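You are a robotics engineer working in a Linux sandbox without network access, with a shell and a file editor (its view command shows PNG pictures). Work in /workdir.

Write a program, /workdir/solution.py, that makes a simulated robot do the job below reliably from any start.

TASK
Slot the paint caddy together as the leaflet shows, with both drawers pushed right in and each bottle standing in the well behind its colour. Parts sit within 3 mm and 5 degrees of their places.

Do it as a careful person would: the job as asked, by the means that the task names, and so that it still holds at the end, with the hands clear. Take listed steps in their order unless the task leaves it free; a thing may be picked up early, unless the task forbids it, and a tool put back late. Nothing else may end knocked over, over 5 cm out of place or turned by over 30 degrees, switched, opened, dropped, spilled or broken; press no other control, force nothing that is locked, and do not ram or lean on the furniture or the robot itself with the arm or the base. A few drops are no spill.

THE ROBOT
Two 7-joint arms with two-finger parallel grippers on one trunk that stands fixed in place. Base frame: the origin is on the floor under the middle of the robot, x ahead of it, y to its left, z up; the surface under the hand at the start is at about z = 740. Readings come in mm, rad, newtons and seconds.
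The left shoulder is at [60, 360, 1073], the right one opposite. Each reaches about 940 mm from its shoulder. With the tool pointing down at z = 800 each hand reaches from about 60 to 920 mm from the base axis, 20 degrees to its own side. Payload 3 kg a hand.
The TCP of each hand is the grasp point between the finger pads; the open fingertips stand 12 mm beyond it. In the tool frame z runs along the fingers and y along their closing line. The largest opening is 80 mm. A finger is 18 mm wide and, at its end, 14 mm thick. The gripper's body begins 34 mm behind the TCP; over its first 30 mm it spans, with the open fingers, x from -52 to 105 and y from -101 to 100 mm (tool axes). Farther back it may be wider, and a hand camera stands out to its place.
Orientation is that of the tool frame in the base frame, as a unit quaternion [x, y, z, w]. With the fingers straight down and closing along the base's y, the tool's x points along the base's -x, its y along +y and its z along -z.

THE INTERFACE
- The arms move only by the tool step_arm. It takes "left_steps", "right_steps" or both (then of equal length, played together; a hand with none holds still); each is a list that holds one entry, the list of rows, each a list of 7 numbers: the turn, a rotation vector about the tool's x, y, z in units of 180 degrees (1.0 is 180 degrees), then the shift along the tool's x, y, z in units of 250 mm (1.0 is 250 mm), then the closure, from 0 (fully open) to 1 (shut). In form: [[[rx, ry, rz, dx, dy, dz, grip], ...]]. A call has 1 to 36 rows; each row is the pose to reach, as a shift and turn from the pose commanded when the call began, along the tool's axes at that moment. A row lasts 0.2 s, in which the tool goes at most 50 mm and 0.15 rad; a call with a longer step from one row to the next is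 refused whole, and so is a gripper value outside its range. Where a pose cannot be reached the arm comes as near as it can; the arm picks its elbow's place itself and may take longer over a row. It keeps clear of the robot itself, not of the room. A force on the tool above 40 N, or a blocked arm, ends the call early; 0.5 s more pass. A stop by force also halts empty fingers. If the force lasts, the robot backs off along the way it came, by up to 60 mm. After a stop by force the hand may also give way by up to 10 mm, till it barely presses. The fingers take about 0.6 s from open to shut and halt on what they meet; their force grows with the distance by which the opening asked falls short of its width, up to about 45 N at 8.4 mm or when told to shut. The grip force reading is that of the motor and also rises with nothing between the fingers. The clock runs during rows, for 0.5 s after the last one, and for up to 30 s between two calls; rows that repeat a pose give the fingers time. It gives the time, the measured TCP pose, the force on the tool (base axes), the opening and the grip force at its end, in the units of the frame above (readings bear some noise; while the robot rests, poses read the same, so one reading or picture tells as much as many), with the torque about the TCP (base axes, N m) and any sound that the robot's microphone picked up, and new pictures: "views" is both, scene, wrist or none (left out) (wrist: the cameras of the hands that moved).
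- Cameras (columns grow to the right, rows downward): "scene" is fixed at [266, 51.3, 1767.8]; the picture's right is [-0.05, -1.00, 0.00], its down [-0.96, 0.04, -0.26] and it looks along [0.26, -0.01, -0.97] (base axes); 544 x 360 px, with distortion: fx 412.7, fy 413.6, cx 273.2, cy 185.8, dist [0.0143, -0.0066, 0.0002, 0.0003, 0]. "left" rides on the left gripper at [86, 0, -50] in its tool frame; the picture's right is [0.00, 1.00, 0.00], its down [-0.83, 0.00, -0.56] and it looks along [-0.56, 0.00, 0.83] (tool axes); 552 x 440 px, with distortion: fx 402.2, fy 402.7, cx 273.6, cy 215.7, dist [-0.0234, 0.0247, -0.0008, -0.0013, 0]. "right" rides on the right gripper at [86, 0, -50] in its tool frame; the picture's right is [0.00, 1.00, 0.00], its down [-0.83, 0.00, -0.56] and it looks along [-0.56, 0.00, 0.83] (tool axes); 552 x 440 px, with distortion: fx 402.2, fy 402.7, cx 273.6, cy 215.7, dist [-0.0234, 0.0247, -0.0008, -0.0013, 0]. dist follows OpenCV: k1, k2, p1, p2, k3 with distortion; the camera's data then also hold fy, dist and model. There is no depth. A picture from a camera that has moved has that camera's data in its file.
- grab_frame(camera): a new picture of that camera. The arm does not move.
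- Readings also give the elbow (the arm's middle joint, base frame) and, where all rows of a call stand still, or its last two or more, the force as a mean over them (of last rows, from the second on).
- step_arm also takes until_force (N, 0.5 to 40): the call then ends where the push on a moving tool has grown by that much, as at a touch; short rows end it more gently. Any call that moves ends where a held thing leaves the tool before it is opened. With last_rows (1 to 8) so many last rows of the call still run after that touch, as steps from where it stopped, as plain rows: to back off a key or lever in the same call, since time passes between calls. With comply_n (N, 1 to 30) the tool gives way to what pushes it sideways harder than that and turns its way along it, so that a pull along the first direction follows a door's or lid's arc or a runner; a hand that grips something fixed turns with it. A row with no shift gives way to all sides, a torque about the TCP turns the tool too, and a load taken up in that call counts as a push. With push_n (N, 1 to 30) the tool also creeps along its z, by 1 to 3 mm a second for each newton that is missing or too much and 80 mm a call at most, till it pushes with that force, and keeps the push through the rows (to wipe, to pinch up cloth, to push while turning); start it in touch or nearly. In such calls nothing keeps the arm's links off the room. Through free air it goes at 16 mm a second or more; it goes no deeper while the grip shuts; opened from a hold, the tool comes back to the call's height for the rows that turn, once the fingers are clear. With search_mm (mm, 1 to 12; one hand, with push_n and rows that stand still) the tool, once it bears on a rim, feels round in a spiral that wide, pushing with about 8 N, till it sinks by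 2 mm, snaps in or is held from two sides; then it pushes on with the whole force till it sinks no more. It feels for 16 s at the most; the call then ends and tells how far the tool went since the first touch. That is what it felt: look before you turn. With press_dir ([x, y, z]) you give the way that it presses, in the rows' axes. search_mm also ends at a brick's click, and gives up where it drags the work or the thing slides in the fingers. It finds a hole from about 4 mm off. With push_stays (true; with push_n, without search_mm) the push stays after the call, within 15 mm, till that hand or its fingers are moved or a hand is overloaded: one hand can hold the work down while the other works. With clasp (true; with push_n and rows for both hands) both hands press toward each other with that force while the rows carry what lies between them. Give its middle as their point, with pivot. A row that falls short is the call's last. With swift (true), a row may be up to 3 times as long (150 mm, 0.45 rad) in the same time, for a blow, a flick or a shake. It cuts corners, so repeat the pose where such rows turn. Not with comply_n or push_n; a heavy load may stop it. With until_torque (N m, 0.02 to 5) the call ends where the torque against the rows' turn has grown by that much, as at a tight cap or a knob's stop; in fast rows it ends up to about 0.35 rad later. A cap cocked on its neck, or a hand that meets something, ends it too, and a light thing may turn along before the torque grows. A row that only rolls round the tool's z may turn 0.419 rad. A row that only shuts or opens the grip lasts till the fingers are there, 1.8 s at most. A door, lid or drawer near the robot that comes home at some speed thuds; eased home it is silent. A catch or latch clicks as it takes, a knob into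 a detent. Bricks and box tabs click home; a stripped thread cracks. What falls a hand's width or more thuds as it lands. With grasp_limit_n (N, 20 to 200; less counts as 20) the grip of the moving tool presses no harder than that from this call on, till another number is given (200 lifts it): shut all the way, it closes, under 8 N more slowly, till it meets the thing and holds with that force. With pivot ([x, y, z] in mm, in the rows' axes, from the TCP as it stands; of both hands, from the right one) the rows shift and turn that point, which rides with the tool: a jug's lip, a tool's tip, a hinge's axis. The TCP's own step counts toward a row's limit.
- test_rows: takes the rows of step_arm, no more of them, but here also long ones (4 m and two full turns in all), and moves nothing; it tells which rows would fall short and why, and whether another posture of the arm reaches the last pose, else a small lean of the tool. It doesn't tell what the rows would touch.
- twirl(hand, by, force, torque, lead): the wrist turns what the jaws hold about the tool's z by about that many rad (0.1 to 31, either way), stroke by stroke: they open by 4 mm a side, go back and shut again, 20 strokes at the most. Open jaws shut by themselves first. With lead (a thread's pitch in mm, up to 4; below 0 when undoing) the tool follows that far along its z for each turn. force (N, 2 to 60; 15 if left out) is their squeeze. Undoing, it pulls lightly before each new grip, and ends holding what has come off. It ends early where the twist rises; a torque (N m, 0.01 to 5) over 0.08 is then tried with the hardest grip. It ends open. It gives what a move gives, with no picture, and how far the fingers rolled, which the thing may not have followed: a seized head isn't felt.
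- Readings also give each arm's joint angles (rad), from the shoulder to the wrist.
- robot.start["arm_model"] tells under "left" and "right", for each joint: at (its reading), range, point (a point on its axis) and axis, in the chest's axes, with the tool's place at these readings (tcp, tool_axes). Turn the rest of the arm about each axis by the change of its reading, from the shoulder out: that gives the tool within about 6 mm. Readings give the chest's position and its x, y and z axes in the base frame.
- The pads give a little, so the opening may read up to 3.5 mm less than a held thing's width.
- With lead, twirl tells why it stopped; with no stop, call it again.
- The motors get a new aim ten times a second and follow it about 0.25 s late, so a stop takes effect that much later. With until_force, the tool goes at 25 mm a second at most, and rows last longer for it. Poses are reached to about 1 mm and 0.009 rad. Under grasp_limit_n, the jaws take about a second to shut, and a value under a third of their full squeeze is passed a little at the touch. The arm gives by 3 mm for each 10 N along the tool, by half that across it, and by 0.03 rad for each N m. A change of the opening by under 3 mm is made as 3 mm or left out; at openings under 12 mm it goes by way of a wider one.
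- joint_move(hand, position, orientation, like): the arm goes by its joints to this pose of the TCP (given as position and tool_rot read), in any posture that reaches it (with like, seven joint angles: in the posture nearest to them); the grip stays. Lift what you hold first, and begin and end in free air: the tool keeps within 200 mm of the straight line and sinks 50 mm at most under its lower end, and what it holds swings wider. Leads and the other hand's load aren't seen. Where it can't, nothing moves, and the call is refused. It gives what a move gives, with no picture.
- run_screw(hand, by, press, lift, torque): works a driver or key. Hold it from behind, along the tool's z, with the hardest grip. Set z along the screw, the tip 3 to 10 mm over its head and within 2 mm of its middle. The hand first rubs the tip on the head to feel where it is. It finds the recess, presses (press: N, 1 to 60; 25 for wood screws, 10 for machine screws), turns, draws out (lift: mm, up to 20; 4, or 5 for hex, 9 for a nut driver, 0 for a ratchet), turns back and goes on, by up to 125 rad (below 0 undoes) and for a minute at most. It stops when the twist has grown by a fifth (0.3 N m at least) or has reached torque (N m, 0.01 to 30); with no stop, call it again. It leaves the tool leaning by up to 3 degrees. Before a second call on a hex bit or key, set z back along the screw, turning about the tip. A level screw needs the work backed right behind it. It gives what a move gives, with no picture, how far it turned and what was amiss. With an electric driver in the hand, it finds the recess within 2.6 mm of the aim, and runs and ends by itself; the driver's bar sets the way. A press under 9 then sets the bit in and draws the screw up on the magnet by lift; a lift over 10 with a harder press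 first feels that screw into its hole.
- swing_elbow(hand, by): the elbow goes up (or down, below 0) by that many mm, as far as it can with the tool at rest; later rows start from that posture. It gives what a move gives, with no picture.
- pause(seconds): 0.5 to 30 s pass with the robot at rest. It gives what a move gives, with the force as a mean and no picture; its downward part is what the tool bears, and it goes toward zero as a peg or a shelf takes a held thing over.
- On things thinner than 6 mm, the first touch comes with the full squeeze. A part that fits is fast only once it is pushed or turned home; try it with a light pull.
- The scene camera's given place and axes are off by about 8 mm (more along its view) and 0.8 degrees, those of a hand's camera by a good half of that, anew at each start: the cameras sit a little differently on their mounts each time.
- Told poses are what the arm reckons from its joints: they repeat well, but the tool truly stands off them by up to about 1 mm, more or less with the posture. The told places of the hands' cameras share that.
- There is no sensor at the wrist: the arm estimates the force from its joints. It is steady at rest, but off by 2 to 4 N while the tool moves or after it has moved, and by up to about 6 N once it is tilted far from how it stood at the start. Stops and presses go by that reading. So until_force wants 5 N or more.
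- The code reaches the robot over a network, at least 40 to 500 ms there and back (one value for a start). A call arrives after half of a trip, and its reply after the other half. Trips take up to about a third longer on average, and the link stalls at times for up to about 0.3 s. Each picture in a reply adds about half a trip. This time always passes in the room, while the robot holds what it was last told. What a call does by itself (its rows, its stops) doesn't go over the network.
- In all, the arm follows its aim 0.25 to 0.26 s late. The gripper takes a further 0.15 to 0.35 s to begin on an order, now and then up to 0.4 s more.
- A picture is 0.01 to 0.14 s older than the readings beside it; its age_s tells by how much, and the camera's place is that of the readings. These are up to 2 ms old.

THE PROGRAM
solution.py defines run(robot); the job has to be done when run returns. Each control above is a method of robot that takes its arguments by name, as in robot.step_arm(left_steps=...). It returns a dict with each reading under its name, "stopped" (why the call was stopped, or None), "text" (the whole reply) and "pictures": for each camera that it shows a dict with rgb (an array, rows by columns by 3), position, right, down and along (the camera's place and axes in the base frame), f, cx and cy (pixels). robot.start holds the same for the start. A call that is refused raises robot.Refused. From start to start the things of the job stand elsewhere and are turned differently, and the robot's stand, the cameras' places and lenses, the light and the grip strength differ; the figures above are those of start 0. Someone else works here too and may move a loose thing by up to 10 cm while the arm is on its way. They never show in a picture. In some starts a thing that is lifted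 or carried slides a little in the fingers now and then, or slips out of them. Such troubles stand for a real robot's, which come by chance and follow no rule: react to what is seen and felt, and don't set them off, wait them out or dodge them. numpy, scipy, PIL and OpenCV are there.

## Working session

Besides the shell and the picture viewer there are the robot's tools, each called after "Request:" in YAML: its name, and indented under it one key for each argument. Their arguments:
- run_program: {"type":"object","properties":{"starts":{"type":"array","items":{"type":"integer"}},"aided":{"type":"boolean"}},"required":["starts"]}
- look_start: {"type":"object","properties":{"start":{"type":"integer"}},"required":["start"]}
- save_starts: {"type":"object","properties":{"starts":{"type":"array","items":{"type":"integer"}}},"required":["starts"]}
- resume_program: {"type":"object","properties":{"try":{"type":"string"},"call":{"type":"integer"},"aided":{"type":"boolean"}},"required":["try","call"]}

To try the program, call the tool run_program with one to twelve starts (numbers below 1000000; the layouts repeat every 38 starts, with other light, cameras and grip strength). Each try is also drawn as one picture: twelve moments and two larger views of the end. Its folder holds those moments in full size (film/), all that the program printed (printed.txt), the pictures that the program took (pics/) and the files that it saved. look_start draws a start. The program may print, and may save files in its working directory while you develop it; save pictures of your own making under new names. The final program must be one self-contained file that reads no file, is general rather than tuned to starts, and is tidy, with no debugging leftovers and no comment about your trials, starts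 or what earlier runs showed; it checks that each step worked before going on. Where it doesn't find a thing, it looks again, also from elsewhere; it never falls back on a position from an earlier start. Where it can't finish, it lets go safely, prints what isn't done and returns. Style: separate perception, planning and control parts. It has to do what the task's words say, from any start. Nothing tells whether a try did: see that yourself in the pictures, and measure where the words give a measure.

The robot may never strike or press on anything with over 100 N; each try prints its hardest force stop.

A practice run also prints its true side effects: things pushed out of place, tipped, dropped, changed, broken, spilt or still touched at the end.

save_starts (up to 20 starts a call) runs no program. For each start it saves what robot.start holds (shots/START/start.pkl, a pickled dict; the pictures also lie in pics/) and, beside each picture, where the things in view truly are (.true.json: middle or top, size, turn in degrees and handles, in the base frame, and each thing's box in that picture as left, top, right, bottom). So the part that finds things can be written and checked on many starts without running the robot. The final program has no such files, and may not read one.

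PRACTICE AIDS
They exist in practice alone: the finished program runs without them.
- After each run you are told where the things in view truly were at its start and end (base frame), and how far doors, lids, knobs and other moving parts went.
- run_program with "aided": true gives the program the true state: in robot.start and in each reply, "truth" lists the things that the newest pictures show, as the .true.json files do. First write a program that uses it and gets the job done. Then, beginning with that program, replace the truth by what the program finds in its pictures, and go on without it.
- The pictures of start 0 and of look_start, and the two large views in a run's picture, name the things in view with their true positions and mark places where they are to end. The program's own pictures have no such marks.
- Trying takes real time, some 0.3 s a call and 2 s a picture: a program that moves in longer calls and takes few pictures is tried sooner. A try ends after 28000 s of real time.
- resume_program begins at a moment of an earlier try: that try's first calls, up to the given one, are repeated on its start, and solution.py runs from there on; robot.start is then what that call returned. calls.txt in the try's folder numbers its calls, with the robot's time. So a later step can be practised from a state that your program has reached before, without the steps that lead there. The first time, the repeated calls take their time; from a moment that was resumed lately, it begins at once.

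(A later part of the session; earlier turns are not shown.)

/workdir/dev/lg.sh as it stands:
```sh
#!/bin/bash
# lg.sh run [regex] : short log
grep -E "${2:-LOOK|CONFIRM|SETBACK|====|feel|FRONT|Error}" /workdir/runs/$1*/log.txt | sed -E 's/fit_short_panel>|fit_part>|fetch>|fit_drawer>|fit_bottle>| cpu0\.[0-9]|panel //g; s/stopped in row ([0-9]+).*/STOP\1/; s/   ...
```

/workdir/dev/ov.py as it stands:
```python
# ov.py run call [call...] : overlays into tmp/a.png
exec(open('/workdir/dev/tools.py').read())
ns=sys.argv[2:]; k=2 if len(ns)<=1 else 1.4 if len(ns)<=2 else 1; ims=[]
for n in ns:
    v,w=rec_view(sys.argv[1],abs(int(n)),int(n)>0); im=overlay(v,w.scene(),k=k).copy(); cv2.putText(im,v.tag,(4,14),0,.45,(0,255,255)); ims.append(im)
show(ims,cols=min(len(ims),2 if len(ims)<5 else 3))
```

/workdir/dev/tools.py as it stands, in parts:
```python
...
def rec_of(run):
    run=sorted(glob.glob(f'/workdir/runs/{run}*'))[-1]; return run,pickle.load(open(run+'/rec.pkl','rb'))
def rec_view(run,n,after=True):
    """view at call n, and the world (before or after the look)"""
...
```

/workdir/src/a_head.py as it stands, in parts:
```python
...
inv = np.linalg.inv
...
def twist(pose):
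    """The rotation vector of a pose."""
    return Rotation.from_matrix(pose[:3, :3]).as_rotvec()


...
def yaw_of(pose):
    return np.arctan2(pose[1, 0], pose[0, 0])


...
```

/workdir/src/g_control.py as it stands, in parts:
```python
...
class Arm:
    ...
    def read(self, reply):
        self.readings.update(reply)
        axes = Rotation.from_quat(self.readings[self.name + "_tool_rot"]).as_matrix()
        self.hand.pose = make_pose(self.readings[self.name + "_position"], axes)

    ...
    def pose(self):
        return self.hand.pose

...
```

Request:
run_program:
  starts: [11,12,13,14,15,16,17,18]
  aided: true

```text
start 11: the program ran to its end; ended at 597 s after 270 calls; force stops 0; side effects: none; picture: runs/019_start11/film.png
truly, at the start (base frame, mm): slotted caddy base middle [731.0, -90.0, 748.0], turned -92.0 degrees; short upright panel middle [576.0, 145.0, 778.0], turned -85.0 degrees; short upright panel middle [618.0, 149.0, 778.0], turned -85.0 degrees; short upright panel middle [659.0, 153.0, 778.0], turned -85.0 degrees; long back panel middle [701.0, 157.0, 778.0], turned -85.0 degrees; caddy top middle [571.0, -47.0, 751.0], turned 58.0 degrees; small caddy drawer middle [611.0, -236.0, 761.0], turned -4.0 degrees; small caddy drawer middle [749.0, -367.0, 761.0], turned -82.0 degrees; sealed red wash middle [787.0, -249.0, 779.0], turned 22.0 degrees; sealed green wash middle [809.0, -65.0, 779.0], turned -80.0 degrees; sealed blue wash middle [819.0, -296.0, 779.0], turned 159.0 degrees; panel holder middle [638.0, 151.0, 748.0], turned -85.0 degrees; pink mould half middle [680.0, 410.0, 749.0], turned -97.0 degrees; clamp bar middle [780.0, 375.0, 745.0], turned -87.0 degrees
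truly, at the end (base frame, mm): slotted caddy base middle [724.0, -81.0, 748.0], turned -104.0 degrees; short upright panel middle [705.0, -144.0, 778.0], turned 166.0 degrees; short upright panel middle [737.0, -17.0, 778.0], turned -14.0 degrees; long back panel middle [757.0, -90.0, 778.0], turned -104.0 degrees; caddy top middle [725.0, -81.0, 812.0], turned -104.0 degrees; small caddy drawer middle [729.0, -48.0, 777.0], turned -104.0 degrees; small caddy drawer middle [713.0, -112.0, 777.0], turned -104.0 degrees; sealed red wash middle [787.0, -249.0, 779.0], turned 22.0 degrees; sealed green wash middle [809.0, -65.0, 779.0], turned -80.0 degrees; sealed blue wash middle [712.0, -118.0, 849.0], turned -172.0 degrees; model barrel middle [575.0, -715.0, 752.0], turned -90.0 degrees
placing of the base: the fingers met something on the way to the top
placing of the base: the top has been moved
green bottle: the green bottle is out of reach
green bottle: the green bottle is out of reach
green bottle: the green bottle is out of reach
green bottle: the green bottle is out of reach
green bottle: the green bottle is out of reach
Not done: green bottle, red bottle

start 12: the program ran to its end; ended at 260 s after 157 calls; force stops 0; side effects: none; picture: runs/019_start12/film.png
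truly, at the start (base frame, mm): slotted caddy base middle [709.0, -35.0, 748.0], turned -125.0 degrees; short upright panel middle [588.0, 193.0, 778.0], turned -91.0 degrees; short upright panel middle [630.0, 192.0, 778.0], turned -91.0 degrees; short upright panel middle [672.0, 191.0, 778.0], turned -91.0 degrees; long back panel middle [714.0, 190.0, 778.0], turned -91.0 degrees; caddy top middle [757.0, -300.0, 751.0], turned 84.0 degrees; small caddy drawer middle [657.0, -173.0, 761.0], turned 89.0 degrees; small caddy drawer middle [476.0, -287.0, 761.0], turned -108.0 degrees; sealed red wash middle [451.0, -13.0, 779.0], turned 91.0 degrees; sealed green wash middle [811.0, 249.0, 779.0], turned 56.0 degrees; sealed blue wash middle [656.0, 84.0, 779.0], turned -87.0 degrees; pink mould half middle [580.0, 460.0, 749.0], turned -97.0 degrees; clamp bar middle [680.0, 425.0, 745.0], turned -87.0 degrees; panel holder middle [651.0, 192.0, 748.0], turned -91.0 degrees; sealed casting stone tub middle [950.0, 305.0, 813.0], turned -98.0 degrees; brass thumb nut middle [739.0, 605.0, 747.0], turned 90.0 degrees
truly, at the end (base frame, mm): slotted caddy base middle [699.0, -43.0, 748.0], turned -96.0 degrees; short upright panel middle [696.0, -43.0, 778.0], turned -7.0 degrees; short upright panel middle [688.0, -108.0, 778.0], turned -6.0 degrees; short upright panel middle [702.0, 23.0, 778.0], turned 173.0 degrees; long back panel middle [732.0, -47.0, 778.0], turned -96.0 degrees; caddy top middle [699.0, -43.0, 811.0], turned -97.0 degrees; small caddy drawer middle [657.0, -173.0, 761.0], turned 89.0 degrees; small caddy drawer middle [622.0, -10.0, 769.0], turned -91.0 degrees; sealed red wash middle [451.0, -13.0, 779.0], turned 91.0 degrees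; model barrel middle [475.0, -665.0, 752.0], turned -90.0 degrees; figurine middle [565.0, -655.0, 753.0], turned -75.0 degrees; clamp bar middle [680.0, 425.0, 745.0], turned -87.0 degrees; brown box left front ear middle [464.0, -765.0, 741.0], turned to -0.0 degrees (shut 90.0, open 0.0)
truly, parts that move: brown box left front ear turns from 90 (shut) to 0 (open) degrees: -0 at the start, -0 to -0 on the way, -0 at the end
first drawer: the base is not to be seen
first drawer: the base is not to be seen
first drawer: the base is not to be seen
first drawer: the base is not to be seen
first drawer: the base is not to be seen
Not done: first drawer, second drawer, blue bottle, green bottle, red bottle

start 13: the program ran to its end; ended at 305 s after 171 calls; force stops 0; side effects: none; picture: runs/019_start13/film.png
truly, at the start (base frame, mm): slotted caddy base middle [687.0, 65.0, 748.0], turned -167.0 degrees; short upright panel middle [651.0, 281.0, 778.0], turned -106.0 degrees; short upright panel middle [691.0, 269.0, 778.0], turned -106.0 degrees; short upright panel middle [732.0, 258.0, 778.0], turned -106.0 degrees; long back panel middle [772.0, 246.0, 778.0], turned -106.0 degrees; caddy top middle [756.0, -121.0, 751.0], turned -84.0 degrees; small caddy drawer middle [620.0, -104.0, 761.0], turned 18.0 degrees; small caddy drawer middle [526.0, -240.0, 761.0], turned 37.0 degrees; sealed red wash middle [474.0, 20.0, 779.0], turned -99.0 degrees; sealed green wash middle [570.0, 118.0, 779.0], turned -77.0 degrees; sealed blue wash middle [521.0, -67.0, 779.0], turned 47.0 degrees; panel holder middle [711.0, 264.0, 748.0], turned -106.0 degrees; pink mould half middle [580.0, 510.0, 749.0], turned -97.0 degrees; clamp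 bar middle [680.0, 475.0, 745.0], turned -87.0 degrees; paint caddy leaflet middle [924.0, 33.0, 873.0], turned -89.0 degrees
truly, at the end (base frame, mm): slotted caddy base middle [519.0, 141.0, 748.0], turned -105.0 degrees; short upright panel middle [515.0, 142.0, 778.0], turned -15.0 degrees; short upright panel middle [533.0, 205.0, 778.0], turned -15.0 degrees; short upright panel middle [498.0, 78.0, 778.0], turned 165.0 degrees; long back panel middle [756.0, 250.0, 778.0], turned -106.0 degrees; caddy top middle [756.0, -121.0, 751.0], turned -84.0 degrees; small caddy drawer middle [620.0, -104.0, 761.0], turned 18.0 degrees; small caddy drawer middle [526.0, -240.0, 761.0], turned 37.0 degrees; sealed red wash middle [474.0, 20.0, 779.0], turned -99.0 degrees; sealed green wash middle [424.0, -124.0, 779.0], turned -77.0 degrees; sealed blue wash middle [521.0, -67.0, 779.0], turned 47.0 degrees; model barrel middle [475.0, -615.0, 752.0], turned -90.0 degrees; pink mould half middle [580.0, 510.0, 749.0], turned -97.0 degrees; figurine middle [565.0, -605.0, 753.0], turned -75.0 degrees; brown box left front ear middle [464.0, -715.0, 741.0], turned to -0.0 degrees (shut 90.0, open 0.0); model altar middle [655.0, -610.0, 750.0], turned -99.0 degrees
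truly, parts that move: brown box left front ear turns from 90 (shut) to 0 (open) degrees: -0 at the start, -0 to -0 on the way, -0 at the end
back panel: the fingers did not close on the back panel
back panel: the back panel has been moved
back panel: the fingers did not close on the back panel
back panel: the back panel has been moved
back panel: the fingers did not close on the back panel
Not done: back panel, top, first drawer, second drawer, blue bottle, green bottle, red bottle

start 14: the program ran to its end; ended at 559 s after 277 calls; force stops 0; side effects: none; picture: runs/019_start14/film.png
truly, at the start (base frame, mm): slotted caddy base middle [566.0, -78.0, 748.0], turned 74.0 degrees; short upright panel middle [602.0, 156.0, 778.0], turned -95.0 degrees; short upright panel middle [643.0, 152.0, 778.0], turned -95.0 degrees; short upright panel middle [685.0, 148.0, 778.0], turned -95.0 degrees; long back panel middle [727.0, 144.0, 778.0], turned -95.0 degrees; caddy top middle [696.0, -303.0, 751.0], turned 5.0 degrees; small caddy drawer middle [567.0, -226.0, 761.0], turned 86.0 degrees; small caddy drawer middle [435.0, -271.0, 761.0], turned 29.0 degrees; sealed red wash middle [702.0, -164.0, 779.0], turned 35.0 degrees; sealed green wash middle [708.0, -63.0, 779.0], turned -72.0 degrees; sealed blue wash middle [776.0, 22.0, 779.0], turned 76.0 degrees; panel holder middle [664.0, 150.0, 748.0], turned -95.0 degrees; clamp bar middle [680.0, 375.0, 745.0], turned -87.0 degrees; pink mould half middle [580.0, 410.0, 749.0], turned -97.0 degrees; sealed casting stone tub middle [950.0, 255.0, 813.0], turned -98.0 degrees
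truly, at the end (base frame, mm): slotted caddy base middle [564.0, -61.0, 748.0], turned -90.0 degrees; short upright panel middle [559.0, 5.0, 778.0], turned 0.0 degrees; short upright panel middle [560.0, -127.0, 778.0], turned 0.0 degrees; long back panel middle [597.0, -61.0, 778.0], turned -90.0 degrees; caddy top middle [564.0, -61.0, 811.0], turned -90.0 degrees; sealed red wash middle [560.0, -23.0, 848.0], turned 128.0 degrees; sealed green wash middle [560.0, -61.0, 848.0], turned -14.0 degrees; sealed blue wash middle [561.0, -100.0, 848.0], turned 164.0 degrees; pink mould half middle [580.0, 410.0, 749.0], turned -97.0 degrees; model barrel middle [475.0, -715.0, 752.0], turned -90.0 degrees; mould clamp base middle [625.0, 590.0, 774.0], turned -90.0 degrees; figurine middle [565.0, -705.0, 753.0], turned -75.0 degrees

start 15: the program ran to its end; ended at 482 s after 302 calls; force stops 0; side effects: none; picture: runs/019_start15/film.png
truly, at the start (base frame, mm): slotted caddy base middle [809.0, 132.0, 748.0], turned -61.0 degrees; short upright panel middle [685.0, 317.0, 778.0], turned -88.0 degrees; short upright panel middle [727.0, 318.0, 778.0], turned -88.0 degrees; short upright panel middle [769.0, 319.0, 778.0], turned -88.0 degrees; long back panel middle [811.0, 321.0, 778.0], turned -88.0 degrees; caddy top middle [912.0, -239.0, 751.0], turned -47.0 degrees; small caddy drawer middle [719.0, -68.0, 761.0], turned 171.0 degrees; small caddy drawer middle [607.0, -186.0, 761.0], turned -78.0 degrees; sealed red wash middle [797.0, -113.0, 779.0], turned 153.0 degrees; sealed green wash middle [670.0, 31.0, 779.0], turned 140.0 degrees; sealed blue wash middle [847.0, -1.0, 779.0], turned -25.0 degrees; panel holder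 middle [748.0, 319.0, 748.0], turned -88.0 degrees; pink mould half middle [680.0, 560.0, 749.0], turned -97.0 degrees; clamp bar middle [780.0, 525.0, 745.0], turned -87.0 degrees
truly, at the end (base frame, mm): slotted caddy base middle [624.0, 140.0, 748.0], turned -73.0 degrees; short upright panel middle [602.0, 202.0, 778.0], turned 17.0 degrees; short upright panel middle [640.0, 76.0, 778.0], turned 17.0 degrees; long back panel middle [656.0, 150.0, 778.0], turned -73.0 degrees; caddy top middle [625.0, 140.0, 811.0], turned -73.0 degrees; small caddy drawer middle [612.0, 171.0, 777.0], turned -73.0 degrees; small caddy drawer middle [631.0, 108.0, 777.0], turned -73.0 degrees; sealed red wash middle [610.0, 176.0, 848.0], turned -96.0 degrees; sealed green wash middle [620.0, 139.0, 848.0], turned 167.0 degrees; sealed blue wash middle [632.0, 103.0, 848.0], turned -54.0 degrees; model barrel middle [575.0, -565.0, 752.0], turned -90.0 degrees; brown box left front ear middle [564.0, -665.0, 741.0], turned to -0.0 degrees (shut 90.0, open 0.0); figurine middle [665.0, -555.0, 753.0], turned -75.0 degrees; pink mould half middle [680.0, 560.0, 749.0], turned -97.0 degrees
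truly, parts that move: brown box left front ear turns from 90 (shut) to 0 (open) degrees: -0 at the start, -0 to -0 on the way, -0 at the end
top: the top has been moved
top: the top does not go in

start 16: the program ran to its end; ended at 466 s after 280 calls; force stops 0; side effects: none; picture: runs/019_start16/film.png
truly, at the start (base frame, mm): slotted caddy base middle [667.0, -29.0, 748.0], turned 16.0 degrees; short upright panel middle [584.0, 208.0, 778.0], turned -75.0 degrees; short upright panel middle [625.0, 219.0, 778.0], turned -75.0 degrees; short upright panel middle [666.0, 230.0, 778.0], turned -75.0 degrees; long back panel middle [706.0, 240.0, 778.0], turned -75.0 degrees; caddy top middle [816.0, -339.0, 751.0], turned -35.0 degrees; small caddy drawer middle [581.0, -157.0, 761.0], turned 86.0 degrees; small caddy drawer middle [571.0, -313.0, 761.0], turned -110.0 degrees; sealed red wash middle [780.0, -145.0, 779.0], turned -26.0 degrees; sealed green wash middle [792.0, -28.0, 779.0], turned 140.0 degrees; sealed blue wash middle [724.0, -148.0, 779.0], turned -175.0 degrees; panel holder middle [645.0, 224.0, 748.0], turned -75.0 degrees; pink mould half middle [580.0, 460.0, 749.0], turned -97.0 degrees; clamp bar middle [680.0, 425.0, 745.0], turned -87.0 degrees
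truly, at the end (base frame, mm): slotted caddy base middle [664.0, 23.0, 748.0], turned -74.0 degrees; short upright panel middle [660.0, 22.0, 778.0], turned -164.0 degrees; short upright panel middle [641.0, 85.0, 778.0], turned 16.0 degrees; short upright panel middle [679.0, -41.0, 778.0], turned 16.0 degrees; long back panel middle [696.0, 32.0, 778.0], turned -74.0 degrees; caddy top middle [664.0, 23.0, 812.0], turned -74.0 degrees; small caddy drawer middle [670.0, -10.0, 777.0], turned -74.0 degrees; sealed red wash middle [650.0, 59.0, 849.0], turned -63.0 degrees; sealed green wash middle [660.0, 22.0, 848.0], turned 68.0 degrees; sealed blue wash middle [671.0, -14.0, 849.0], turned -9.0 degrees; pink mould half middle [580.0, 460.0, 749.0], turned -97.0 degrees; model barrel middle [475.0, -665.0, 752.0], turned -90.0 degrees; figurine middle [565.0, -655.0, 753.0], turned -75.0 degrees; mould clamp base middle [625.0, 640.0, 774.0], turned -90.0 degrees; clamp bar middle [680.0, 425.0, 745.0], turned -87.0 degrees; brown box left front ear middle [464.0, -765.0, 741.0], turned to -0.0 degrees (shut 90.0, open 0.0)
truly, parts that move: brown box left front ear turns from 90 (shut) to 0 (open) degrees: -0 at the start, -0 to -0 on the way, -0 at the end

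start 17: the program ran to its end; ended at 489 s after 281 calls; force stops 0; side effects: none; picture: runs/019_start17/film.png
truly, at the start (base frame, mm): slotted caddy base middle [655.0, -26.0, 748.0], turned -115.0 degrees; short upright panel middle [593.0, 174.0, 778.0], turned -64.0 degrees; short upright panel middle [631.0, 192.0, 778.0], turned -64.0 degrees; short upright panel middle [668.0, 210.0, 778.0], turned -64.0 degrees; long back panel middle [706.0, 229.0, 778.0], turned -64.0 degrees; caddy top middle [713.0, -205.0, 751.0], turned 92.0 degrees; small caddy drawer middle [561.0, -177.0, 761.0], turned -17.0 degrees; small caddy drawer middle [603.0, -269.0, 761.0], turned -78.0 degrees; sealed red wash middle [465.0, -289.0, 779.0], turned -127.0 degrees; sealed green wash middle [422.0, 134.0, 779.0], turned -85.0 degrees; sealed blue wash middle [466.0, -153.0, 779.0], turned -34.0 degrees; panel holder middle [649.0, 201.0, 748.0], turned -64.0 degrees; clamp bar middle [680.0, 425.0, 745.0], turned -87.0 degrees; pink mould half middle [580.0, 460.0, 749.0], turned -97.0 degrees; sealed casting stone tub middle [950.0, 305.0, 813.0], turned -98.0 degrees
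truly, at the end (base frame, mm): slotted caddy base middle [585.0, -21.0, 748.0], turned -120.0 degrees; short upright panel middle [582.0, -19.0, 778.0], turned -30.0 degrees; short upright panel middle [615.0, 39.0, 778.0], turned -30.0 degrees; short upright panel middle [549.0, -76.0, 778.0], turned 150.0 degrees; long back panel middle [614.0, -37.0, 778.0], turned -120.0 degrees; caddy top middle [585.0, -20.0, 811.0], turned -120.0 degrees; small caddy drawer middle [566.0, -48.0, 777.0], turned -120.0 degrees; small caddy drawer middle [599.0, 10.0, 777.0], turned -120.0 degrees; sealed red wash middle [601.0, 15.0, 848.0], turned -157.0 degrees; sealed green wash middle [582.0, -18.0, 848.0], turned -22.0 degrees; sealed blue wash middle [564.0, -51.0, 848.0], turned -81.0 degrees; pink mould half middle [580.0, 460.0, 749.0], turned -97.0 degrees; model barrel middle [475.0, -665.0, 752.0], turned -90.0 degrees; figurine middle [565.0, -655.0, 753.0], turned -75.0 degrees; mould clamp base middle [625.0, 640.0, 774.0], turned -90.0 degrees; clamp bar middle [680.0, 425.0, 745.0], turned -87.0 degrees
truly, parts that move: brown box left front ear turns from 90 (shut) to 0 (open) degrees: -0 at the start, -0 to -0 on the way, -0 at the end; brown box left back ear turns from 90 (shut) to 0 (open) degrees: 0 at the start, 0 to 0 on the way, 0 at the end; brown box left side turns from 90 (shut) to 0 (open) degrees: -0 at the start, -0 to -0 on the way, -0 at the end

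start 18: the program ran to its end; ended at 310 s after 161 calls; force stops 0; side effects: none; picture: runs/019_start18/film.png
truly, at the start (base frame, mm): slotted caddy base middle [622.0, -44.0, 748.0], turned -3.0 degrees; short upright panel middle [605.0, 221.0, 778.0], turned -99.0 degrees; short upright panel middle [647.0, 214.0, 778.0], turned -99.0 degrees; short upright panel middle [688.0, 207.0, 778.0], turned -99.0 degrees; long back panel middle [730.0, 201.0, 778.0], turned -99.0 degrees; caddy top middle [770.0, -317.0, 751.0], turned 2.0 degrees; small caddy drawer middle [605.0, -175.0, 761.0], turned 11.0 degrees; small caddy drawer middle [591.0, -270.0, 761.0], turned -70.0 degrees; sealed red wash middle [801.0, -73.0, 779.0], turned -77.0 degrees; sealed green wash middle [816.0, 54.0, 779.0], turned 13.0 degrees; sealed blue wash middle [743.0, -93.0, 779.0], turned -95.0 degrees; panel holder middle [667.0, 211.0, 748.0], turned -99.0 degrees; pink mould half middle [630.0, 460.0, 749.0], turned -97.0 degrees; clamp bar middle [730.0, 425.0, 745.0], turned -87.0 degrees; sealed casting stone tub middle [1000.0, 305.0, 813.0], turned -98.0 degrees; figurine middle [615.0, -655.0, 753.0], turned -75.0 degrees
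truly, at the end (base frame, mm): slotted caddy base middle [599.0, -10.0, 748.0], turned -77.0 degrees; short upright panel middle [596.0, -12.0, 778.0], turned -167.0 degrees; short upright panel middle [580.0, 53.0, 778.0], turned 13.0 degrees; short upright panel middle [610.0, -76.0, 778.0], turned 13.0 degrees; long back panel middle [631.0, -3.0, 778.0], turned -77.0 degrees; caddy top middle [599.0, -11.0, 811.0], turned -77.0 degrees; small caddy drawer middle [515.0, -5.0, 769.0], turned -71.0 degrees; small caddy drawer middle [591.0, -270.0, 761.0], turned -70.0 degrees; sealed red wash middle [801.0, -73.0, 779.0], turned -77.0 degrees; sealed green wash middle [816.0, 54.0, 779.0], turned 13.0 degrees; sealed blue wash middle [743.0, -93.0, 779.0], turned -95.0 degrees; model barrel middle [525.0, -665.0, 752.0], turned -90.0 degrees; pink mould half middle [630.0, 460.0, 749.0], turned -97.0 degrees; figurine middle [615.0, -655.0, 753.0], turned -75.0 degrees
first drawer: the base is not to be seen
first drawer: the base is not to be seen
first drawer: the base is not to be seen
first drawer: the base is not to be seen
first drawer: the base is not to be seen
Not done: first drawer, second drawer, blue bottle, green bottle, red bottle
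```

```bash
cd /workdir; dev/lg.sh 019_start11 "SETBACK|====|FOUND|missing" 220 | head -60; echo; dev/lg.sh 019_start12 "." 200 | sed -n '/fit_drawer/,$p' | head -40
```

```text
 31 69.4 ===== fit_part
 48 104.5 ===== site_base
 54 123.5 SETBACK clear_way>park>pick>grip the fingers met something on the way to the top
 54 123.5 ===== recover
 55 125.5 ===== site_base
 57 127.5 SETBACK clear_way>park>pick>grip the top has been moved
 57 127.5 ===== recover
 57 127.5 ===== site_base
 108 239.8 ===== fit_part
 124 273.1 ===== fit_part
 142 309.4 ===== fit_part
 163 351.3 ===== fit_part
 184 398.2 ===== fit_drawer
 210 459.1 ===== fit_drawer
 221 487.2 ===== fit_drawer
 241 531.3 ===== fit_drawer
 252 558.6 ===== fit_part
 269 590.9 ===== fit_part
 269 590.9 SETBACK draw_nearer the green bottle is out of reach
 269 590.9 ===== recover
 269 590.9 ===== fit_part
 269 590.9 SETBACK draw_nearer the green bottle is out of reach
 269 590.9 ===== recover
 269 590.9 ===== fit_part
 269 590.9 SETBACK draw_nearer the green bottle is out of reach
 269 590.9 ===== recover
 269 590.9 ===== fit_part
 269 590.9 SETBACK draw_nearer the green bottle is out of reach
 269 590.9 ===== recover
 269 590.9 ===== fit_part
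 269 590.9 SETBACK draw_nearer the green bottle is out of reach

 131 219.6 ===== fit_drawer
 132 221.1 r pick>grip>set_opening 2 [654.5, -59.6, 859.2] F [-1, 0, 0] w 75.9 
 133 224.3 r grip>travel>go>move 13 [456.4, -280.2, 859.6] F [1, 0, 0] w 75.9 
 134 224.3 r LOOK enter_drawer>pick>grip drawer:1.0/0.1 
 135 225.6 r pick>grip>move 2 [455.5, -280.7, 845.0] F [0, 1, 1] w 75.9 
 136 229.6 r pick>grip>feel 17 [456.3, -281.1, 776.9] F [1, 2, 0] w 75.9 
 137 229.6 r LOOK enter_drawer>pick>grip drawer:0.6/0.0 
 138 231.2 r pick>grip>set_opening 2 [456.0, -281.0, 777.0] F [1, 2, 0] w 57.9 
 139 232.4 r enter_drawer>pick>move 3 [455.7, -280.7, 788.3] F [0, 2, -2] w 57.9 
 140 234.4 r pick>lift>move 6 [455.5, -280.9, 898.9] F [0, 1, -2] w 57.9 
 141 237.8 r hover>travel>go>move 14 [582.3, -5.7, 904.1] F [-1, 0, -1] w 57.9 
 142 237.8 r LOOK enter_drawer>hover holder:0.5/0.3 base:0.8/0.0 blue bottle:0.7/0.0 HELD drawer d=[-0.17 -0. -0.16] r=[-0. -0.17 0.13] sup=[ 0.99 102. ] 
 143 240.5 r enter_drawer>move 9 [549.6, -6.3, 794.7] F [1, 1, -1] w 57.9 
 144 241.5 r enter_drawer>line_up>move 2 [557.8, -6.0, 794.2] F [1, 1, 0] w 57.9 
 145 241.5 r LOOK enter_drawer>line_up base:0.5/0.1 HELD drawer d=[-0.24 0.16 -0.15] r=[ 0.08 -0.29 0.01] sup=[ 0.97 102. ] 
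 146 243.3 r enter_drawer>feel 5 [573.7, -6.5, 794.0] F [0, 1, -2] w 57.9 
 147 243.3 r LOOK enter_drawer base:3.0/0.9 HELD drawer d=[-0.01 -0.02 0. ] r=[-0. 0.19 -0.02] sup=[ 0.98 54. ] 
 148 244.7 r enter_drawer>move 3 [557.9, -6.3, 794.3] F [0, -1, -1] w 57.9 
 149 245.7 r enter_drawer>line_up>move 2 [561.6, -5.0, 794.1] F [-1, -1, -2] w 57.9 
 150 245.7 r LOOK enter_drawer>line_up base:1.4/0.6 HELD drawer d=[ 0.23 -0.06 0.13] r=[-0.02 0.01 -0.06] sup=[ 0.99 102. ] 
 151 247.3 r enter_drawer>feel 4 [577.1, -5.8, 793.5] F [-2, 0, -1] w 57.9 
 152 247.3 r LOOK enter_drawer HELD drawer d=[-0. -0.05 -0.01] r=[-0.02 0. 0. ] sup=[ 0.56 102. ] missing ['base']
 153 250.0 r enter_drawer>feel 9 [609.2, -6.9, 793.9] F [0, 0, -1] w 57.9 
 154 251.4 r enter_drawer>let_go>set_opening 2 [609.8, -6.3, 793.7] F [1, 0, -1] w 75.9 
 155 252.4 r enter_drawer>move 2 [601.6, -6.1, 794.1] F [1, 0, -1] w 75.9 
 156 253.8 r enter_drawer>lift>move 4 [601.6, -6.4, 860.5] F [1, 0, 2] w 75.9 
 156 253.8 ===== fit_drawer
 156 253.8 SETBACK push_drawer>need the base is not to be seen
 156 253.8 ===== recover
 156 253.8 ===== fit_drawer
 156 253.8 SETBACK push_drawer>need the base is not to be seen
 156 253.8 ===== recover
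 156 253.8 ===== fit_drawer
 156 253.8 SETBACK push_drawer>need the base is not to be seen
 156 253.8 ===== recover
 156 253.8 ===== fit_drawer
 156 253.8 SETBACK push_drawer>need the base is not to be seen
 156 253.8 ===== recover
 156 253.8 ===== fit_drawer
 156 253.8 SETBACK push_drawer>need the base is not to be seen
```

```bash
cd /workdir; grep -n "SETBACK\|====" runs/019_start13/log.txt | head; grep -n "SETBACK\|====" runs/019_start15/log.txt | head -20;  grep -n "SETBACK\|====" runs/019_start18/log.txt | head -20
```

```text
29:  31   57.9 ===== fit_part
49:  49   90.3 ===== site_base
77:  76  143.0 ===== fit_part
95:  92  169.5 ===== fit_part
119: 114  201.3 ===== fit_part
138: 132  237.5 SETBACK fit_part>fetch>pick>grip the fingers did not close on the back panel
139: 132  237.5 ===== recover
142: 134  240.4 ===== fit_part
149: 140  247.8 SETBACK fit_part>fetch>pick>grip the back panel has been moved
150: 140  247.8 ===== recover
29:  31   53.0 ===== fit_part
49:  49   83.8 ===== site_base
60:  59  101.7 ===== fit_part
79:  76  127.2 ===== fit_part
97:  92  151.6 ===== fit_part
117: 110  175.9 ===== fit_part
125: 117  191.4 SETBACK fetch>park>pick>grip the top has been moved
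126: 117  191.4 ===== recover
128: 118  193.2 ===== fit_part
164: 153  242.0 SETBACK fit_part>slot_in the top does not go in
165: 153  242.0 ===== recover
174: 161  256.0 ===== fit_part
193: 178  280.9 ===== fit_drawer
215: 199  311.3 ===== fit_drawer
228: 210  333.8 ===== fit_drawer
257: 238  372.5 ===== fit_drawer
270: 249  395.1 ===== fit_part
289: 266  418.0 ===== fit_part
309: 284  446.6 ===== fit_part
29:  31   62.5 ===== fit_part
49:  49   96.7 ===== site_base
62:  61  122.8 ===== fit_part
81:  78  154.6 ===== fit_part
99:  94  183.6 ===== fit_part
117: 110  210.1 ===== fit_part
138: 129  247.2 ===== fit_drawer
170: 160  303.7 ===== fit_drawer
171: 160  303.7 SETBACK fit_drawer>fit_drawer>push_drawer>need the base is not to be seen
172: 160  303.7 ===== recover
173: 160  303.7 ===== fit_drawer
174: 160  303.7 SETBACK fit_drawer>push_drawer>need the base is not to be seen
175: 160  303.7 ===== recover
176: 160  303.7 ===== fit_drawer
177: 160  303.7 SETBACK fit_drawer>push_drawer>need the base is not to be seen
178: 160  303.7 ===== recover
179: 160  303.7 ===== fit_drawer
180: 160  303.7 SETBACK fit_drawer>push_drawer>need the base is not to be seen
181: 160  303.7 ===== recover
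182: 160  303.7 ===== fit_drawer
```

```bash
cd /workdir; dev/lg.sh 019_start18 "." 200 | sed -n '/fit_drawer/,$p' | sed -n 11,34p; python dev/ov.py 019_start12 145 147 150 152
```

```text
 139 274.7 r hover>travel>go>move 36 [518.4, -67.3, 901.9] F [0, -2, -1] w 57.9 
 140 278.9 r hover>travel>go>move 17 [478.0, -9.9, 903.9] F [-1, -1, -1] w 57.9 
 141 278.9 r LOOK enter_drawer>hover base:1.0/0.1 HELD drawer d=[-0.04 0.3 -0.49] r=[ 0.07 -0.1 -0.08] sup=[ 1. 102.] 
 142 281.9 r enter_drawer>move 9 [446.8, -19.1, 793.7] F [0, 2, 1] w 57.9 
 143 283.1 r enter_drawer>line_up>move 2 [454.2, -16.9, 794.5] F [-2, 0, -1] w 57.9 
 144 284.2 r enter_drawer>line_up>settle>move 2 [454.0, -16.9, 793.3] F [0, -2, 0] w 57.9 
 145 285.4 r enter_drawer>line_up>settle>move 2 [454.4, -17.1, 794.1] F [-1, 0, 1] w 57.9 
 146 285.4 r LOOK enter_drawer>line_up base:0.5/0.1 HELD drawer d=[ 0.18 -0.15 0.15] r=[-0.12 0.09 0.06] sup=[ 1. 102.] 
 147 287.5 r enter_drawer>feel 4 [469.9, -12.6, 793.9] F [-1, 1, -1] w 57.9 
 148 287.5 r LOOK enter_drawer base:3.0/0.2 HELD drawer d=[ 0. 0.08 -0.06] r=[ 0.05 -0.08 -0.06] sup=[ 1. 52.] 
 149 289.4 r enter_drawer>move 3 [454.9, -16.7, 794.0] F [-1, -1, 1] w 57.9 
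 150 290.6 r enter_drawer>line_up>move 2 [457.0, -16.3, 794.3] F [0, -1, 0] w 57.9 
 151 291.8 r enter_drawer>line_up>settle>move 2 [456.9, -16.3, 794.3] F [0, 0, 0] w 57.9 
 152 292.9 r enter_drawer>line_up>settle>move 2 [456.7, -16.3, 793.1] F [1, 1, -2] w 57.9 
 153 294.1 r enter_drawer>line_up>settle>move 2 [456.9, -16.4, 793.8] F [2, 0, -1] w 57.9 
 154 294.1 r LOOK enter_drawer>line_up base:0.8/0.2 HELD drawer d=[0. 0.02 0.05] r=[-0.02 0.09 0. ] sup=[ 1. 102.] 
 155 296.1 r enter_drawer>feel 4 [472.2, -11.8, 793.4] F [-4, -2, 0] w 57.9 
 156 296.1 r LOOK enter_drawer HELD drawer d=[ 0.01 0.01 -0.09] r=[-0.02 -0.12 0.04] sup=[ 0.56 102. ] missing ['base']
 157 299.3 r enter_drawer>feel 9 [502.8, -2.6, 793.5] F [-3, -2, 1] w 57.9 
 158 300.9 r enter_drawer>let_go>set_opening 2 [503.5, -2.5, 793.4] F [-1, -2, 0] w 75.9 
 159 302.1 r enter_drawer>move 2 [495.0, -5.2, 793.5] F [0, -1, -1] w 75.9 
 160 303.7 r enter_drawer>lift>move 4 [495.6, -5.2, 859.0] F [-2, -1, 0] w 75.9 
 160 303.7 ===== fit_drawer
 160 303.7 SETBACK push_drawer>need the base is not to be seen
```

View /workdir/tmp/a.png

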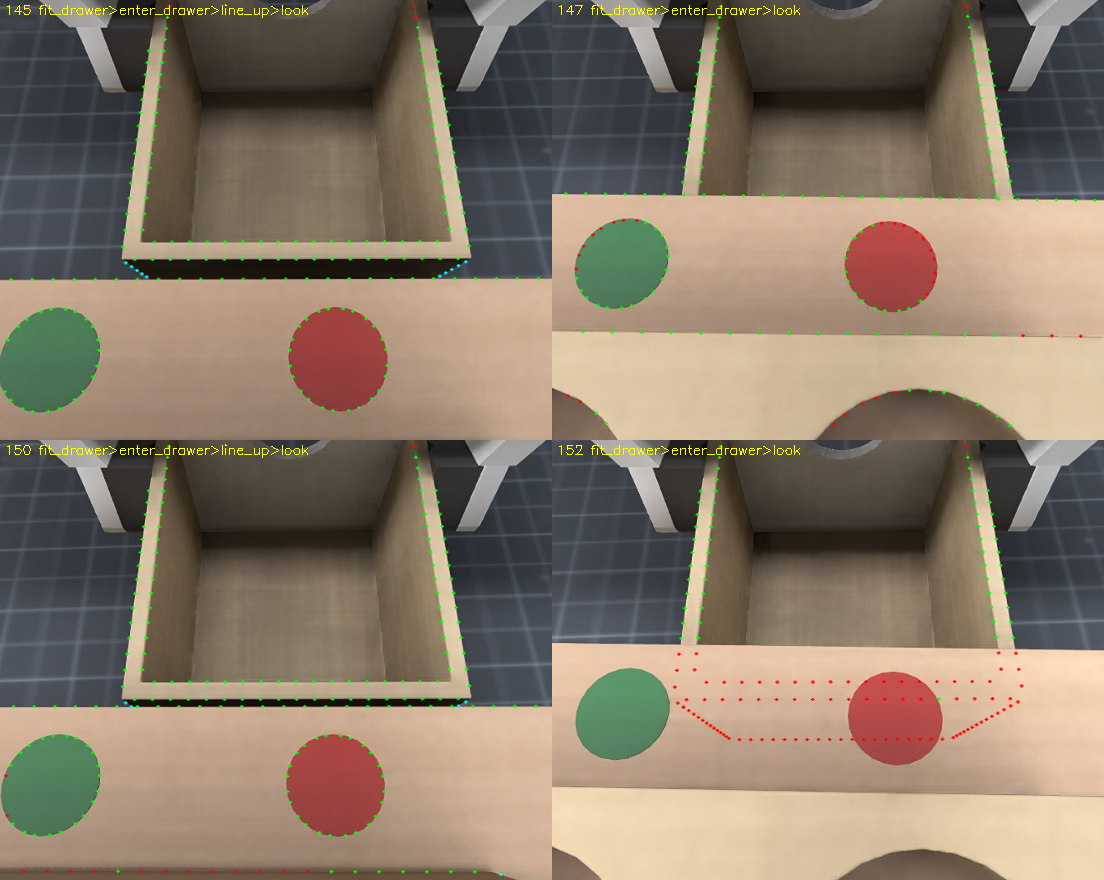

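```bash
cd /workdir; cat > dev/e8.py <<'E'
exec(open('/workdir/dev/tools.py').read())
for run,calls in (('019_start12',(142,145,147,150,152)),('019_start18',(141,146,148,154,156))):
    path,rec=rec_of(run)
    for n in calls:
        T=[t for k,t in rec['truth'] if k==n][0]; v,w=rec_view(run,n)
        print(run,n,'mine base',w.base.pose[:3,3],np.degrees(yaw_of(w.base.pose)).round(2),np.degrees(w.base.pose[:2,2]), 'drawer in base',[ ((inv(w.base.pose)@d.pose)[:3,3],np.degrees(twist(inv(w.base.pose)@d.pose))) for d in w.drawers if d.parent])
        for t in T:
            if 'caddy' in t['name'] or 'panel' in t['name']: print('    ',{k:t[k] for k in t if k in('name','centre','yaw','tilt')})
E
python dev/e8.py | cut -c1-250
```

```text
019_start12 142 mine base [658.92 -40.81 740.07] -90.98 [-0.03 -0.01] drawer in base [(array([-33.72, -56.57, 126.96]), array([-0.19, -0.22,  0.01]))]
     {'name': 'slotted caddy base', 'centre': [660.0, -40.0, 748.0], 'yaw': -91.0, 'tilt': 0}
     {'name': 'short upright panel', 'centre': [656.0, -41.0, 778.0], 'yaw': -1.0, 'tilt': 0}
     {'name': 'short upright panel', 'centre': [655.0, -107.0, 778.0], 'yaw': -1.0, 'tilt': 0}
     {'name': 'short upright panel', 'centre': [657.0, 25.0, 778.0], 'yaw': 179.0, 'tilt': 0}
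     {'name': 'long back panel', 'centre': [693.0, -41.0, 778.0], 'yaw': -91.0, 'tilt': 0}
     {'name': 'caddy top', 'centre': [660.0, -41.0, 811.0], 'yaw': -91.0, 'tilt': 0}
     {'name': 'small caddy drawer', 'centre': [657.0, -173.0, 761.0], 'yaw': 89.0, 'tilt': 0}
     {'name': 'small caddy drawer', 'centre': [604.0, -6.0, 889.0], 'yaw': -91.0, 'tilt': 0}
     {'name': 'panel holder', 'centre': [651.0, 192.0, 748.0], 'yaw': -91.0, 'tilt': 0}
     {'name': 'paint caddy leaflet', 'centre': [929.0, -30.0, 873.0], 'yaw': -90.0, 'tilt': 0}
019_start12 145 mine base [658.9  -41.26 740.22] -91.03 [-0.    0.02] drawer in base [(array([-33.39, -81.1 ,  17.16]), array([ 0.01,  0.25, -0.  ]))]
     {'name': 'slotted caddy base', 'centre': [660.0, -40.0, 748.0], 'yaw': -91.0, 'tilt': 0}
     {'name': 'short upright panel', 'centre': [656.0, -41.0, 778.0], 'yaw': -1.0, 'tilt': 0}
     {'name': 'short upright panel', 'centre': [655.0, -107.0, 778.0], 'yaw': -1.0, 'tilt': 0}
     {'name': 'short upright panel', 'centre': [657.0, 25.0, 778.0], 'yaw': 179.0, 'tilt': 0}
     {'name': 'long back panel', 'centre': [693.0, -41.0, 778.0], 'yaw': -91.0, 'tilt': 0}
     {'name': 'caddy top', 'centre': [660.0, -41.0, 811.0], 'yaw': -91.0, 'tilt': 0}
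     {'name': 'small caddy drawer', 'centre': [657.0, -173.0, 761.0], 'yaw': 89.0, 'tilt': 0}
     {'name': 'small caddy drawer', 'centre': [579.0, -6.0, 779.0], 'yaw': -91.0, 'tilt': 0}
     {'name': 'panel holder', 'centre': [651.0, 192.0, 748.0], 'yaw': -91.0, 'tilt': 0}
     {'name': 'paint caddy leaflet', 'centre': [929.0, -30.0, 873.0], 'yaw': -90.0, 'tilt': 0}
019_start12 147 mine base [661.83 -41.92 740.2 ] -91.62 [0.09 0.66] drawer in base [(array([-32.91, -68.51,  17.27]), array([0.27, 0.89, 0.61]))]
     {'name': 'slotted caddy base', 'centre': [662.0, -40.0, 748.0], 'yaw': -92.0, 'tilt': 0}
     {'name': 'short upright panel', 'centre': [658.0, -40.0, 778.0], 'yaw': -2.0, 'tilt': 0}
     {'name': 'short upright panel', 'centre': [656.0, -106.0, 778.0], 'yaw': -2.0, 'tilt': 0}
     {'name': 'short upright panel', 'centre': [660.0, 25.0, 778.0], 'yaw': 178.0, 'tilt': 0}
     {'name': 'long back panel', 'centre': [695.0, -42.0, 778.0], 'yaw': -92.0, 'tilt': 1}
     {'name': 'caddy top', 'centre': [663.0, -41.0, 812.0], 'yaw': -92.0, 'tilt': 0}
     {'name': 'small caddy drawer', 'centre': [657.0, -173.0, 761.0], 'yaw': 89.0, 'tilt': 0}
     {'name': 'small caddy drawer', 'centre': [595.0, -7.0, 779.0], 'yaw': -91.0, 'tilt': 0}
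     {'name': 'panel holder', 'centre': [651.0, 192.0, 748.0], 'yaw': -91.0, 'tilt': 0}
     {'name': 'paint caddy leaflet', 'centre': [929.0, -30.0, 873.0], 'yaw': -90.0, 'tilt': 0}
019_start12 150 mine base [660.62 -41.32 740.12] -91.73 [-0.02  0.05] drawer in base [(array([-32.91, -79.26,  17.11]), array([ 0.08, -0.49,  0.22]))]
     {'name': 'slotted caddy base', 'centre': [662.0, -40.0, 748.0], 'yaw': -92.0, 'tilt': 0}
     {'name': 'short upright panel', 'centre': [658.0, -40.0, 778.0], 'yaw': -1.0, 'tilt': 0}
     {'name': 'short upright panel', 'centre': [656.0, -106.0, 778.0], 'yaw': -2.0, 'tilt': 0}
     {'name': 'short upright panel', 'centre': [660.0, 25.0, 778.0], 'yaw': 178.0, 'tilt': 0}
     {'name': 'long back panel', 'centre': [695.0, -42.0, 778.0], 'yaw': -92.0, 'tilt': 1}
     {'name': 'caddy top', 'centre': [661.0, -41.0, 812.0], 'yaw': -92.0, 'tilt': 0}
     {'name': 'small caddy drawer', 'centre': [657.0, -173.0, 761.0], 'yaw': 89.0, 'tilt': 0}
     {'name': 'small caddy drawer', 'centre': [583.0, -6.0, 779.0], 'yaw': -91.0, 'tilt': 1}
     {'name': 'panel holder', 'centre': [651.0, 192.0, 748.0], 'yaw': -91.0, 'tilt': 0}
     {'name': 'paint caddy leaflet', 'centre': [929.0, -30.0, 873.0], 'yaw': -90.0, 'tilt': 0}
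019_start12 152 mine base [660.62 -41.32 740.12] -91.73 [-0.02  0.05] drawer in base [(array([-32.63, -63.82,  16.47]), array([-0.02, -0.52,  0.21]))]
     {'name': 'slotted caddy base', 'centre': [667.0, -40.0, 748.0], 'yaw': -93.0, 'tilt': 0}
     {'name': 'short upright panel', 'centre': [664.0, -40.0, 778.0], 'yaw': -3.0, 'tilt': 0}
     {'name': 'short upright panel', 'centre': [660.0, -106.0, 778.0], 'yaw': -3.0, 'tilt': 0}
     {'name': 'short upright panel', 'centre': [666.0, 26.0, 778.0], 'yaw': 177.0, 'tilt': 0}
     {'name': 'long back panel', 'centre': [700.0, -42.0, 778.0], 'yaw': -93.0, 'tilt': 0}
     {'name': 'caddy top', 'centre': [667.0, -41.0, 812.0], 'yaw': -93.0, 'tilt': 0}
     {'name': 'small caddy drawer', 'centre': [657.0, -173.0, 761.0], 'yaw': 89.0, 'tilt': 0}
     {'name': 'small caddy drawer', 'centre': [598.0, -6.0, 778.0], 'yaw': -92.0, 'tilt': 1}
     {'name': 'panel holder', 'centre': [651.0, 192.0, 748.0], 'yaw': -91.0, 'tilt': 0}
     {'name': 'paint caddy leaflet', 'centre': [929.0, -30.0, 873.0], 'yaw': -90.0, 'tilt': 0}
019_start18 141 mine base [561.55 -20.06 740.8 ] -73.55 [-0.01 -0.01] drawer in base [(array([-33.07, -56.47, 126.94]), array([ 0.1 ,  0.08, -0.11]))]
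     {'name': 'slotted caddy base', 'centre': [562.0, -21.0, 748.0], 'yaw': -73.0, 'tilt': 0}
     {'name': 'short upright panel', 'centre': [558.0, -22.0, 778.0], 'yaw': -164.0, 'tilt': 0}
     {'name': 'short upright panel', 'centre': [539.0, 42.0, 778.0], 'yaw': 16.0, 'tilt': 0}
     {'name': 'short upright panel', 'centre': [577.0, -85.0, 778.0], 'yaw': 16.0, 'tilt': 0}
     {'name': 'long back panel', 'centre': [594.0, -11.0, 778.0], 'yaw': -74.0, 'tilt': 1}
     {'name': 'caddy top', 'centre': [562.0, -21.0, 812.0], 'yaw': -74.0, 'tilt': 0}
     {'name': 'small caddy drawer', 'centre': [498.0, -5.0, 888.0], 'yaw': -74.0, 'tilt': 0}
     {'name': 'small caddy drawer', 'centre': [591.0, -270.0, 761.0], 'yaw': -70.0, 'tilt': 0}
     {'name': 'panel holder', 'centre': [667.0, 211.0, 748.0], 'yaw': -99.0, 'tilt': 0}
019_start18 146 mine base [561.42 -20.03 740.3 ] -73.65 [ 0.01 -0.  ] drawer in base [(array([-32.94, -80.98,  17.48]), array([ 0.09, -0.07,  0.47]))]
     {'name': 'slotted caddy base', 'centre': [562.0, -21.0, 748.0], 'yaw': -73.0, 'tilt': 0}
     {'name': 'short upright panel', 'centre': [558.0, -22.0, 778.0], 'yaw': -164.0, 'tilt': 0}
     {'name': 'short upright panel', 'centre': [539.0, 42.0, 778.0], 'yaw': 16.0, 'tilt': 0}
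     {'name': 'short upright panel', 'centre': [577.0, -85.0, 778.0], 'yaw': 16.0, 'tilt': 0}
     {'name': 'long back panel', 'centre': [594.0, -11.0, 778.0], 'yaw': -74.0, 'tilt': 1}
     {'name': 'caddy top', 'centre': [562.0, -21.0, 812.0], 'yaw': -74.0, 'tilt': 0}
     {'name': 'small caddy drawer', 'centre': [474.0, -12.0, 779.0], 'yaw': -73.0, 'tilt': 0}
     {'name': 'small caddy drawer', 'centre': [591.0, -270.0, 761.0], 'yaw': -70.0, 'tilt': 0}
     {'name': 'panel holder', 'centre': [667.0, 211.0, 748.0], 'yaw': -99.0, 'tilt': 0}
019_start18 148 mine base [564.29 -19.54 740.81] -73.73 [-0.17 -0.13] drawer in base [(array([-33.05, -67.73,  17.04]), array([-0.2 , -0.09,  0.51]))]
     {'name': 'slotted caddy base', 'centre': [563.0, -20.0, 748.0], 'yaw': -74.0, 'tilt': 0}
     {'name': 'short upright panel', 'centre': [560.0, -21.0, 778.0], 'yaw': -164.0, 'tilt': 0}
     {'name': 'short upright panel', 'centre': [541.0, 42.0, 778.0], 'yaw': 16.0, 'tilt': 0}
     {'name': 'short upright panel', 'centre': [578.0, -85.0, 778.0], 'yaw': 16.0, 'tilt': 0}
     {'name': 'long back panel', 'centre': [595.0, -11.0, 778.0], 'yaw': -74.0, 'tilt': 0}
     {'name': 'caddy top', 'centre': [564.0, -20.0, 812.0], 'yaw': -74.0, 'tilt': 0}
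     {'name': 'small caddy drawer', 'centre': [490.0, -7.0, 779.0], 'yaw': -73.0, 'tilt': 0}
     {'name': 'small caddy drawer', 'centre': [591.0, -270.0, 761.0], 'yaw': -70.0, 'tilt': 0}
     {'name': 'panel holder', 'centre': [667.0, 211.0, 748.0], 'yaw': -99.0, 'tilt': 0}
019_start18 154 mine base [563.75 -19.83 740.31] -73.66 [ 0.01 -0.  ] drawer in base [(array([-33.06, -80.39,  17.35]), array([ 0.56, -0.05, -0.03]))]
     {'name': 'slotted caddy base', 'centre': [563.0, -20.0, 748.0], 'yaw': -74.0, 'tilt': 0}
     {'name': 'short upright panel', 'centre': [560.0, -21.0, 778.0], 'yaw': -164.0, 'tilt': 0}
     {'name': 'short upright panel', 'centre': [541.0, 42.0, 778.0], 'yaw': 16.0, 'tilt': 0}
     {'name': 'short upright panel', 'centre': [578.0, -85.0, 778.0], 'yaw': 16.0, 'tilt': 0}
     {'name': 'long back panel', 'centre': [595.0, -11.0, 778.0], 'yaw': -74.0, 'tilt': 0}
     {'name': 'caddy top', 'centre': [564.0, -20.0, 812.0], 'yaw': -74.0, 'tilt': 0}
     {'name': 'small caddy drawer', 'centre': [477.0, -11.0, 779.0], 'yaw': -74.0, 'tilt': 1}
     {'name': 'small caddy drawer', 'centre': [591.0, -270.0, 761.0], 'yaw': -70.0, 'tilt': 0}
     {'name': 'panel holder', 'centre': [667.0, 211.0, 748.0], 'yaw': -99.0, 'tilt': 0}
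019_start18 156 mine base [563.75 -19.83 740.31] -73.66 [ 0.01 -0.  ] drawer in base [(array([-33.15, -64.57,  16.96]), array([ 0.22, -0.01, -0.18]))]
     {'name': 'slotted caddy base', 'centre': [568.0, -19.0, 748.0], 'yaw': -74.0, 'tilt': 0}
     {'name': 'short upright panel', 'centre': [565.0, -20.0, 778.0], 'yaw': -164.0, 'tilt': 0}
     {'name': 'short upright panel', 'centre': [546.0, 43.0, 778.0], 'yaw': 16.0, 'tilt': 0}
     {'name': 'short upright panel', 'centre': [582.0, -84.0, 778.0], 'yaw': 16.0, 'tilt': 0}
     {'name': 'long back panel', 'centre': [600.0, -10.0, 778.0], 'yaw': -74.0, 'tilt': 0}
     {'name': 'caddy top', 'centre': [568.0, -19.0, 812.0], 'yaw': -74.0, 'tilt': 0}
     {'name': 'small caddy drawer', 'centre': [492.0, -7.0, 778.0], 'yaw': -74.0, 'tilt': 1}
     {'name': 'small caddy drawer', 'centre': [591.0, -270.0, 761.0], 'yaw': -70.0, 'tilt': 0}
     {'name': 'panel holder', 'centre': [667.0, 211.0, 748.0], 'yaw': -99.0, 'tilt': 0}
```

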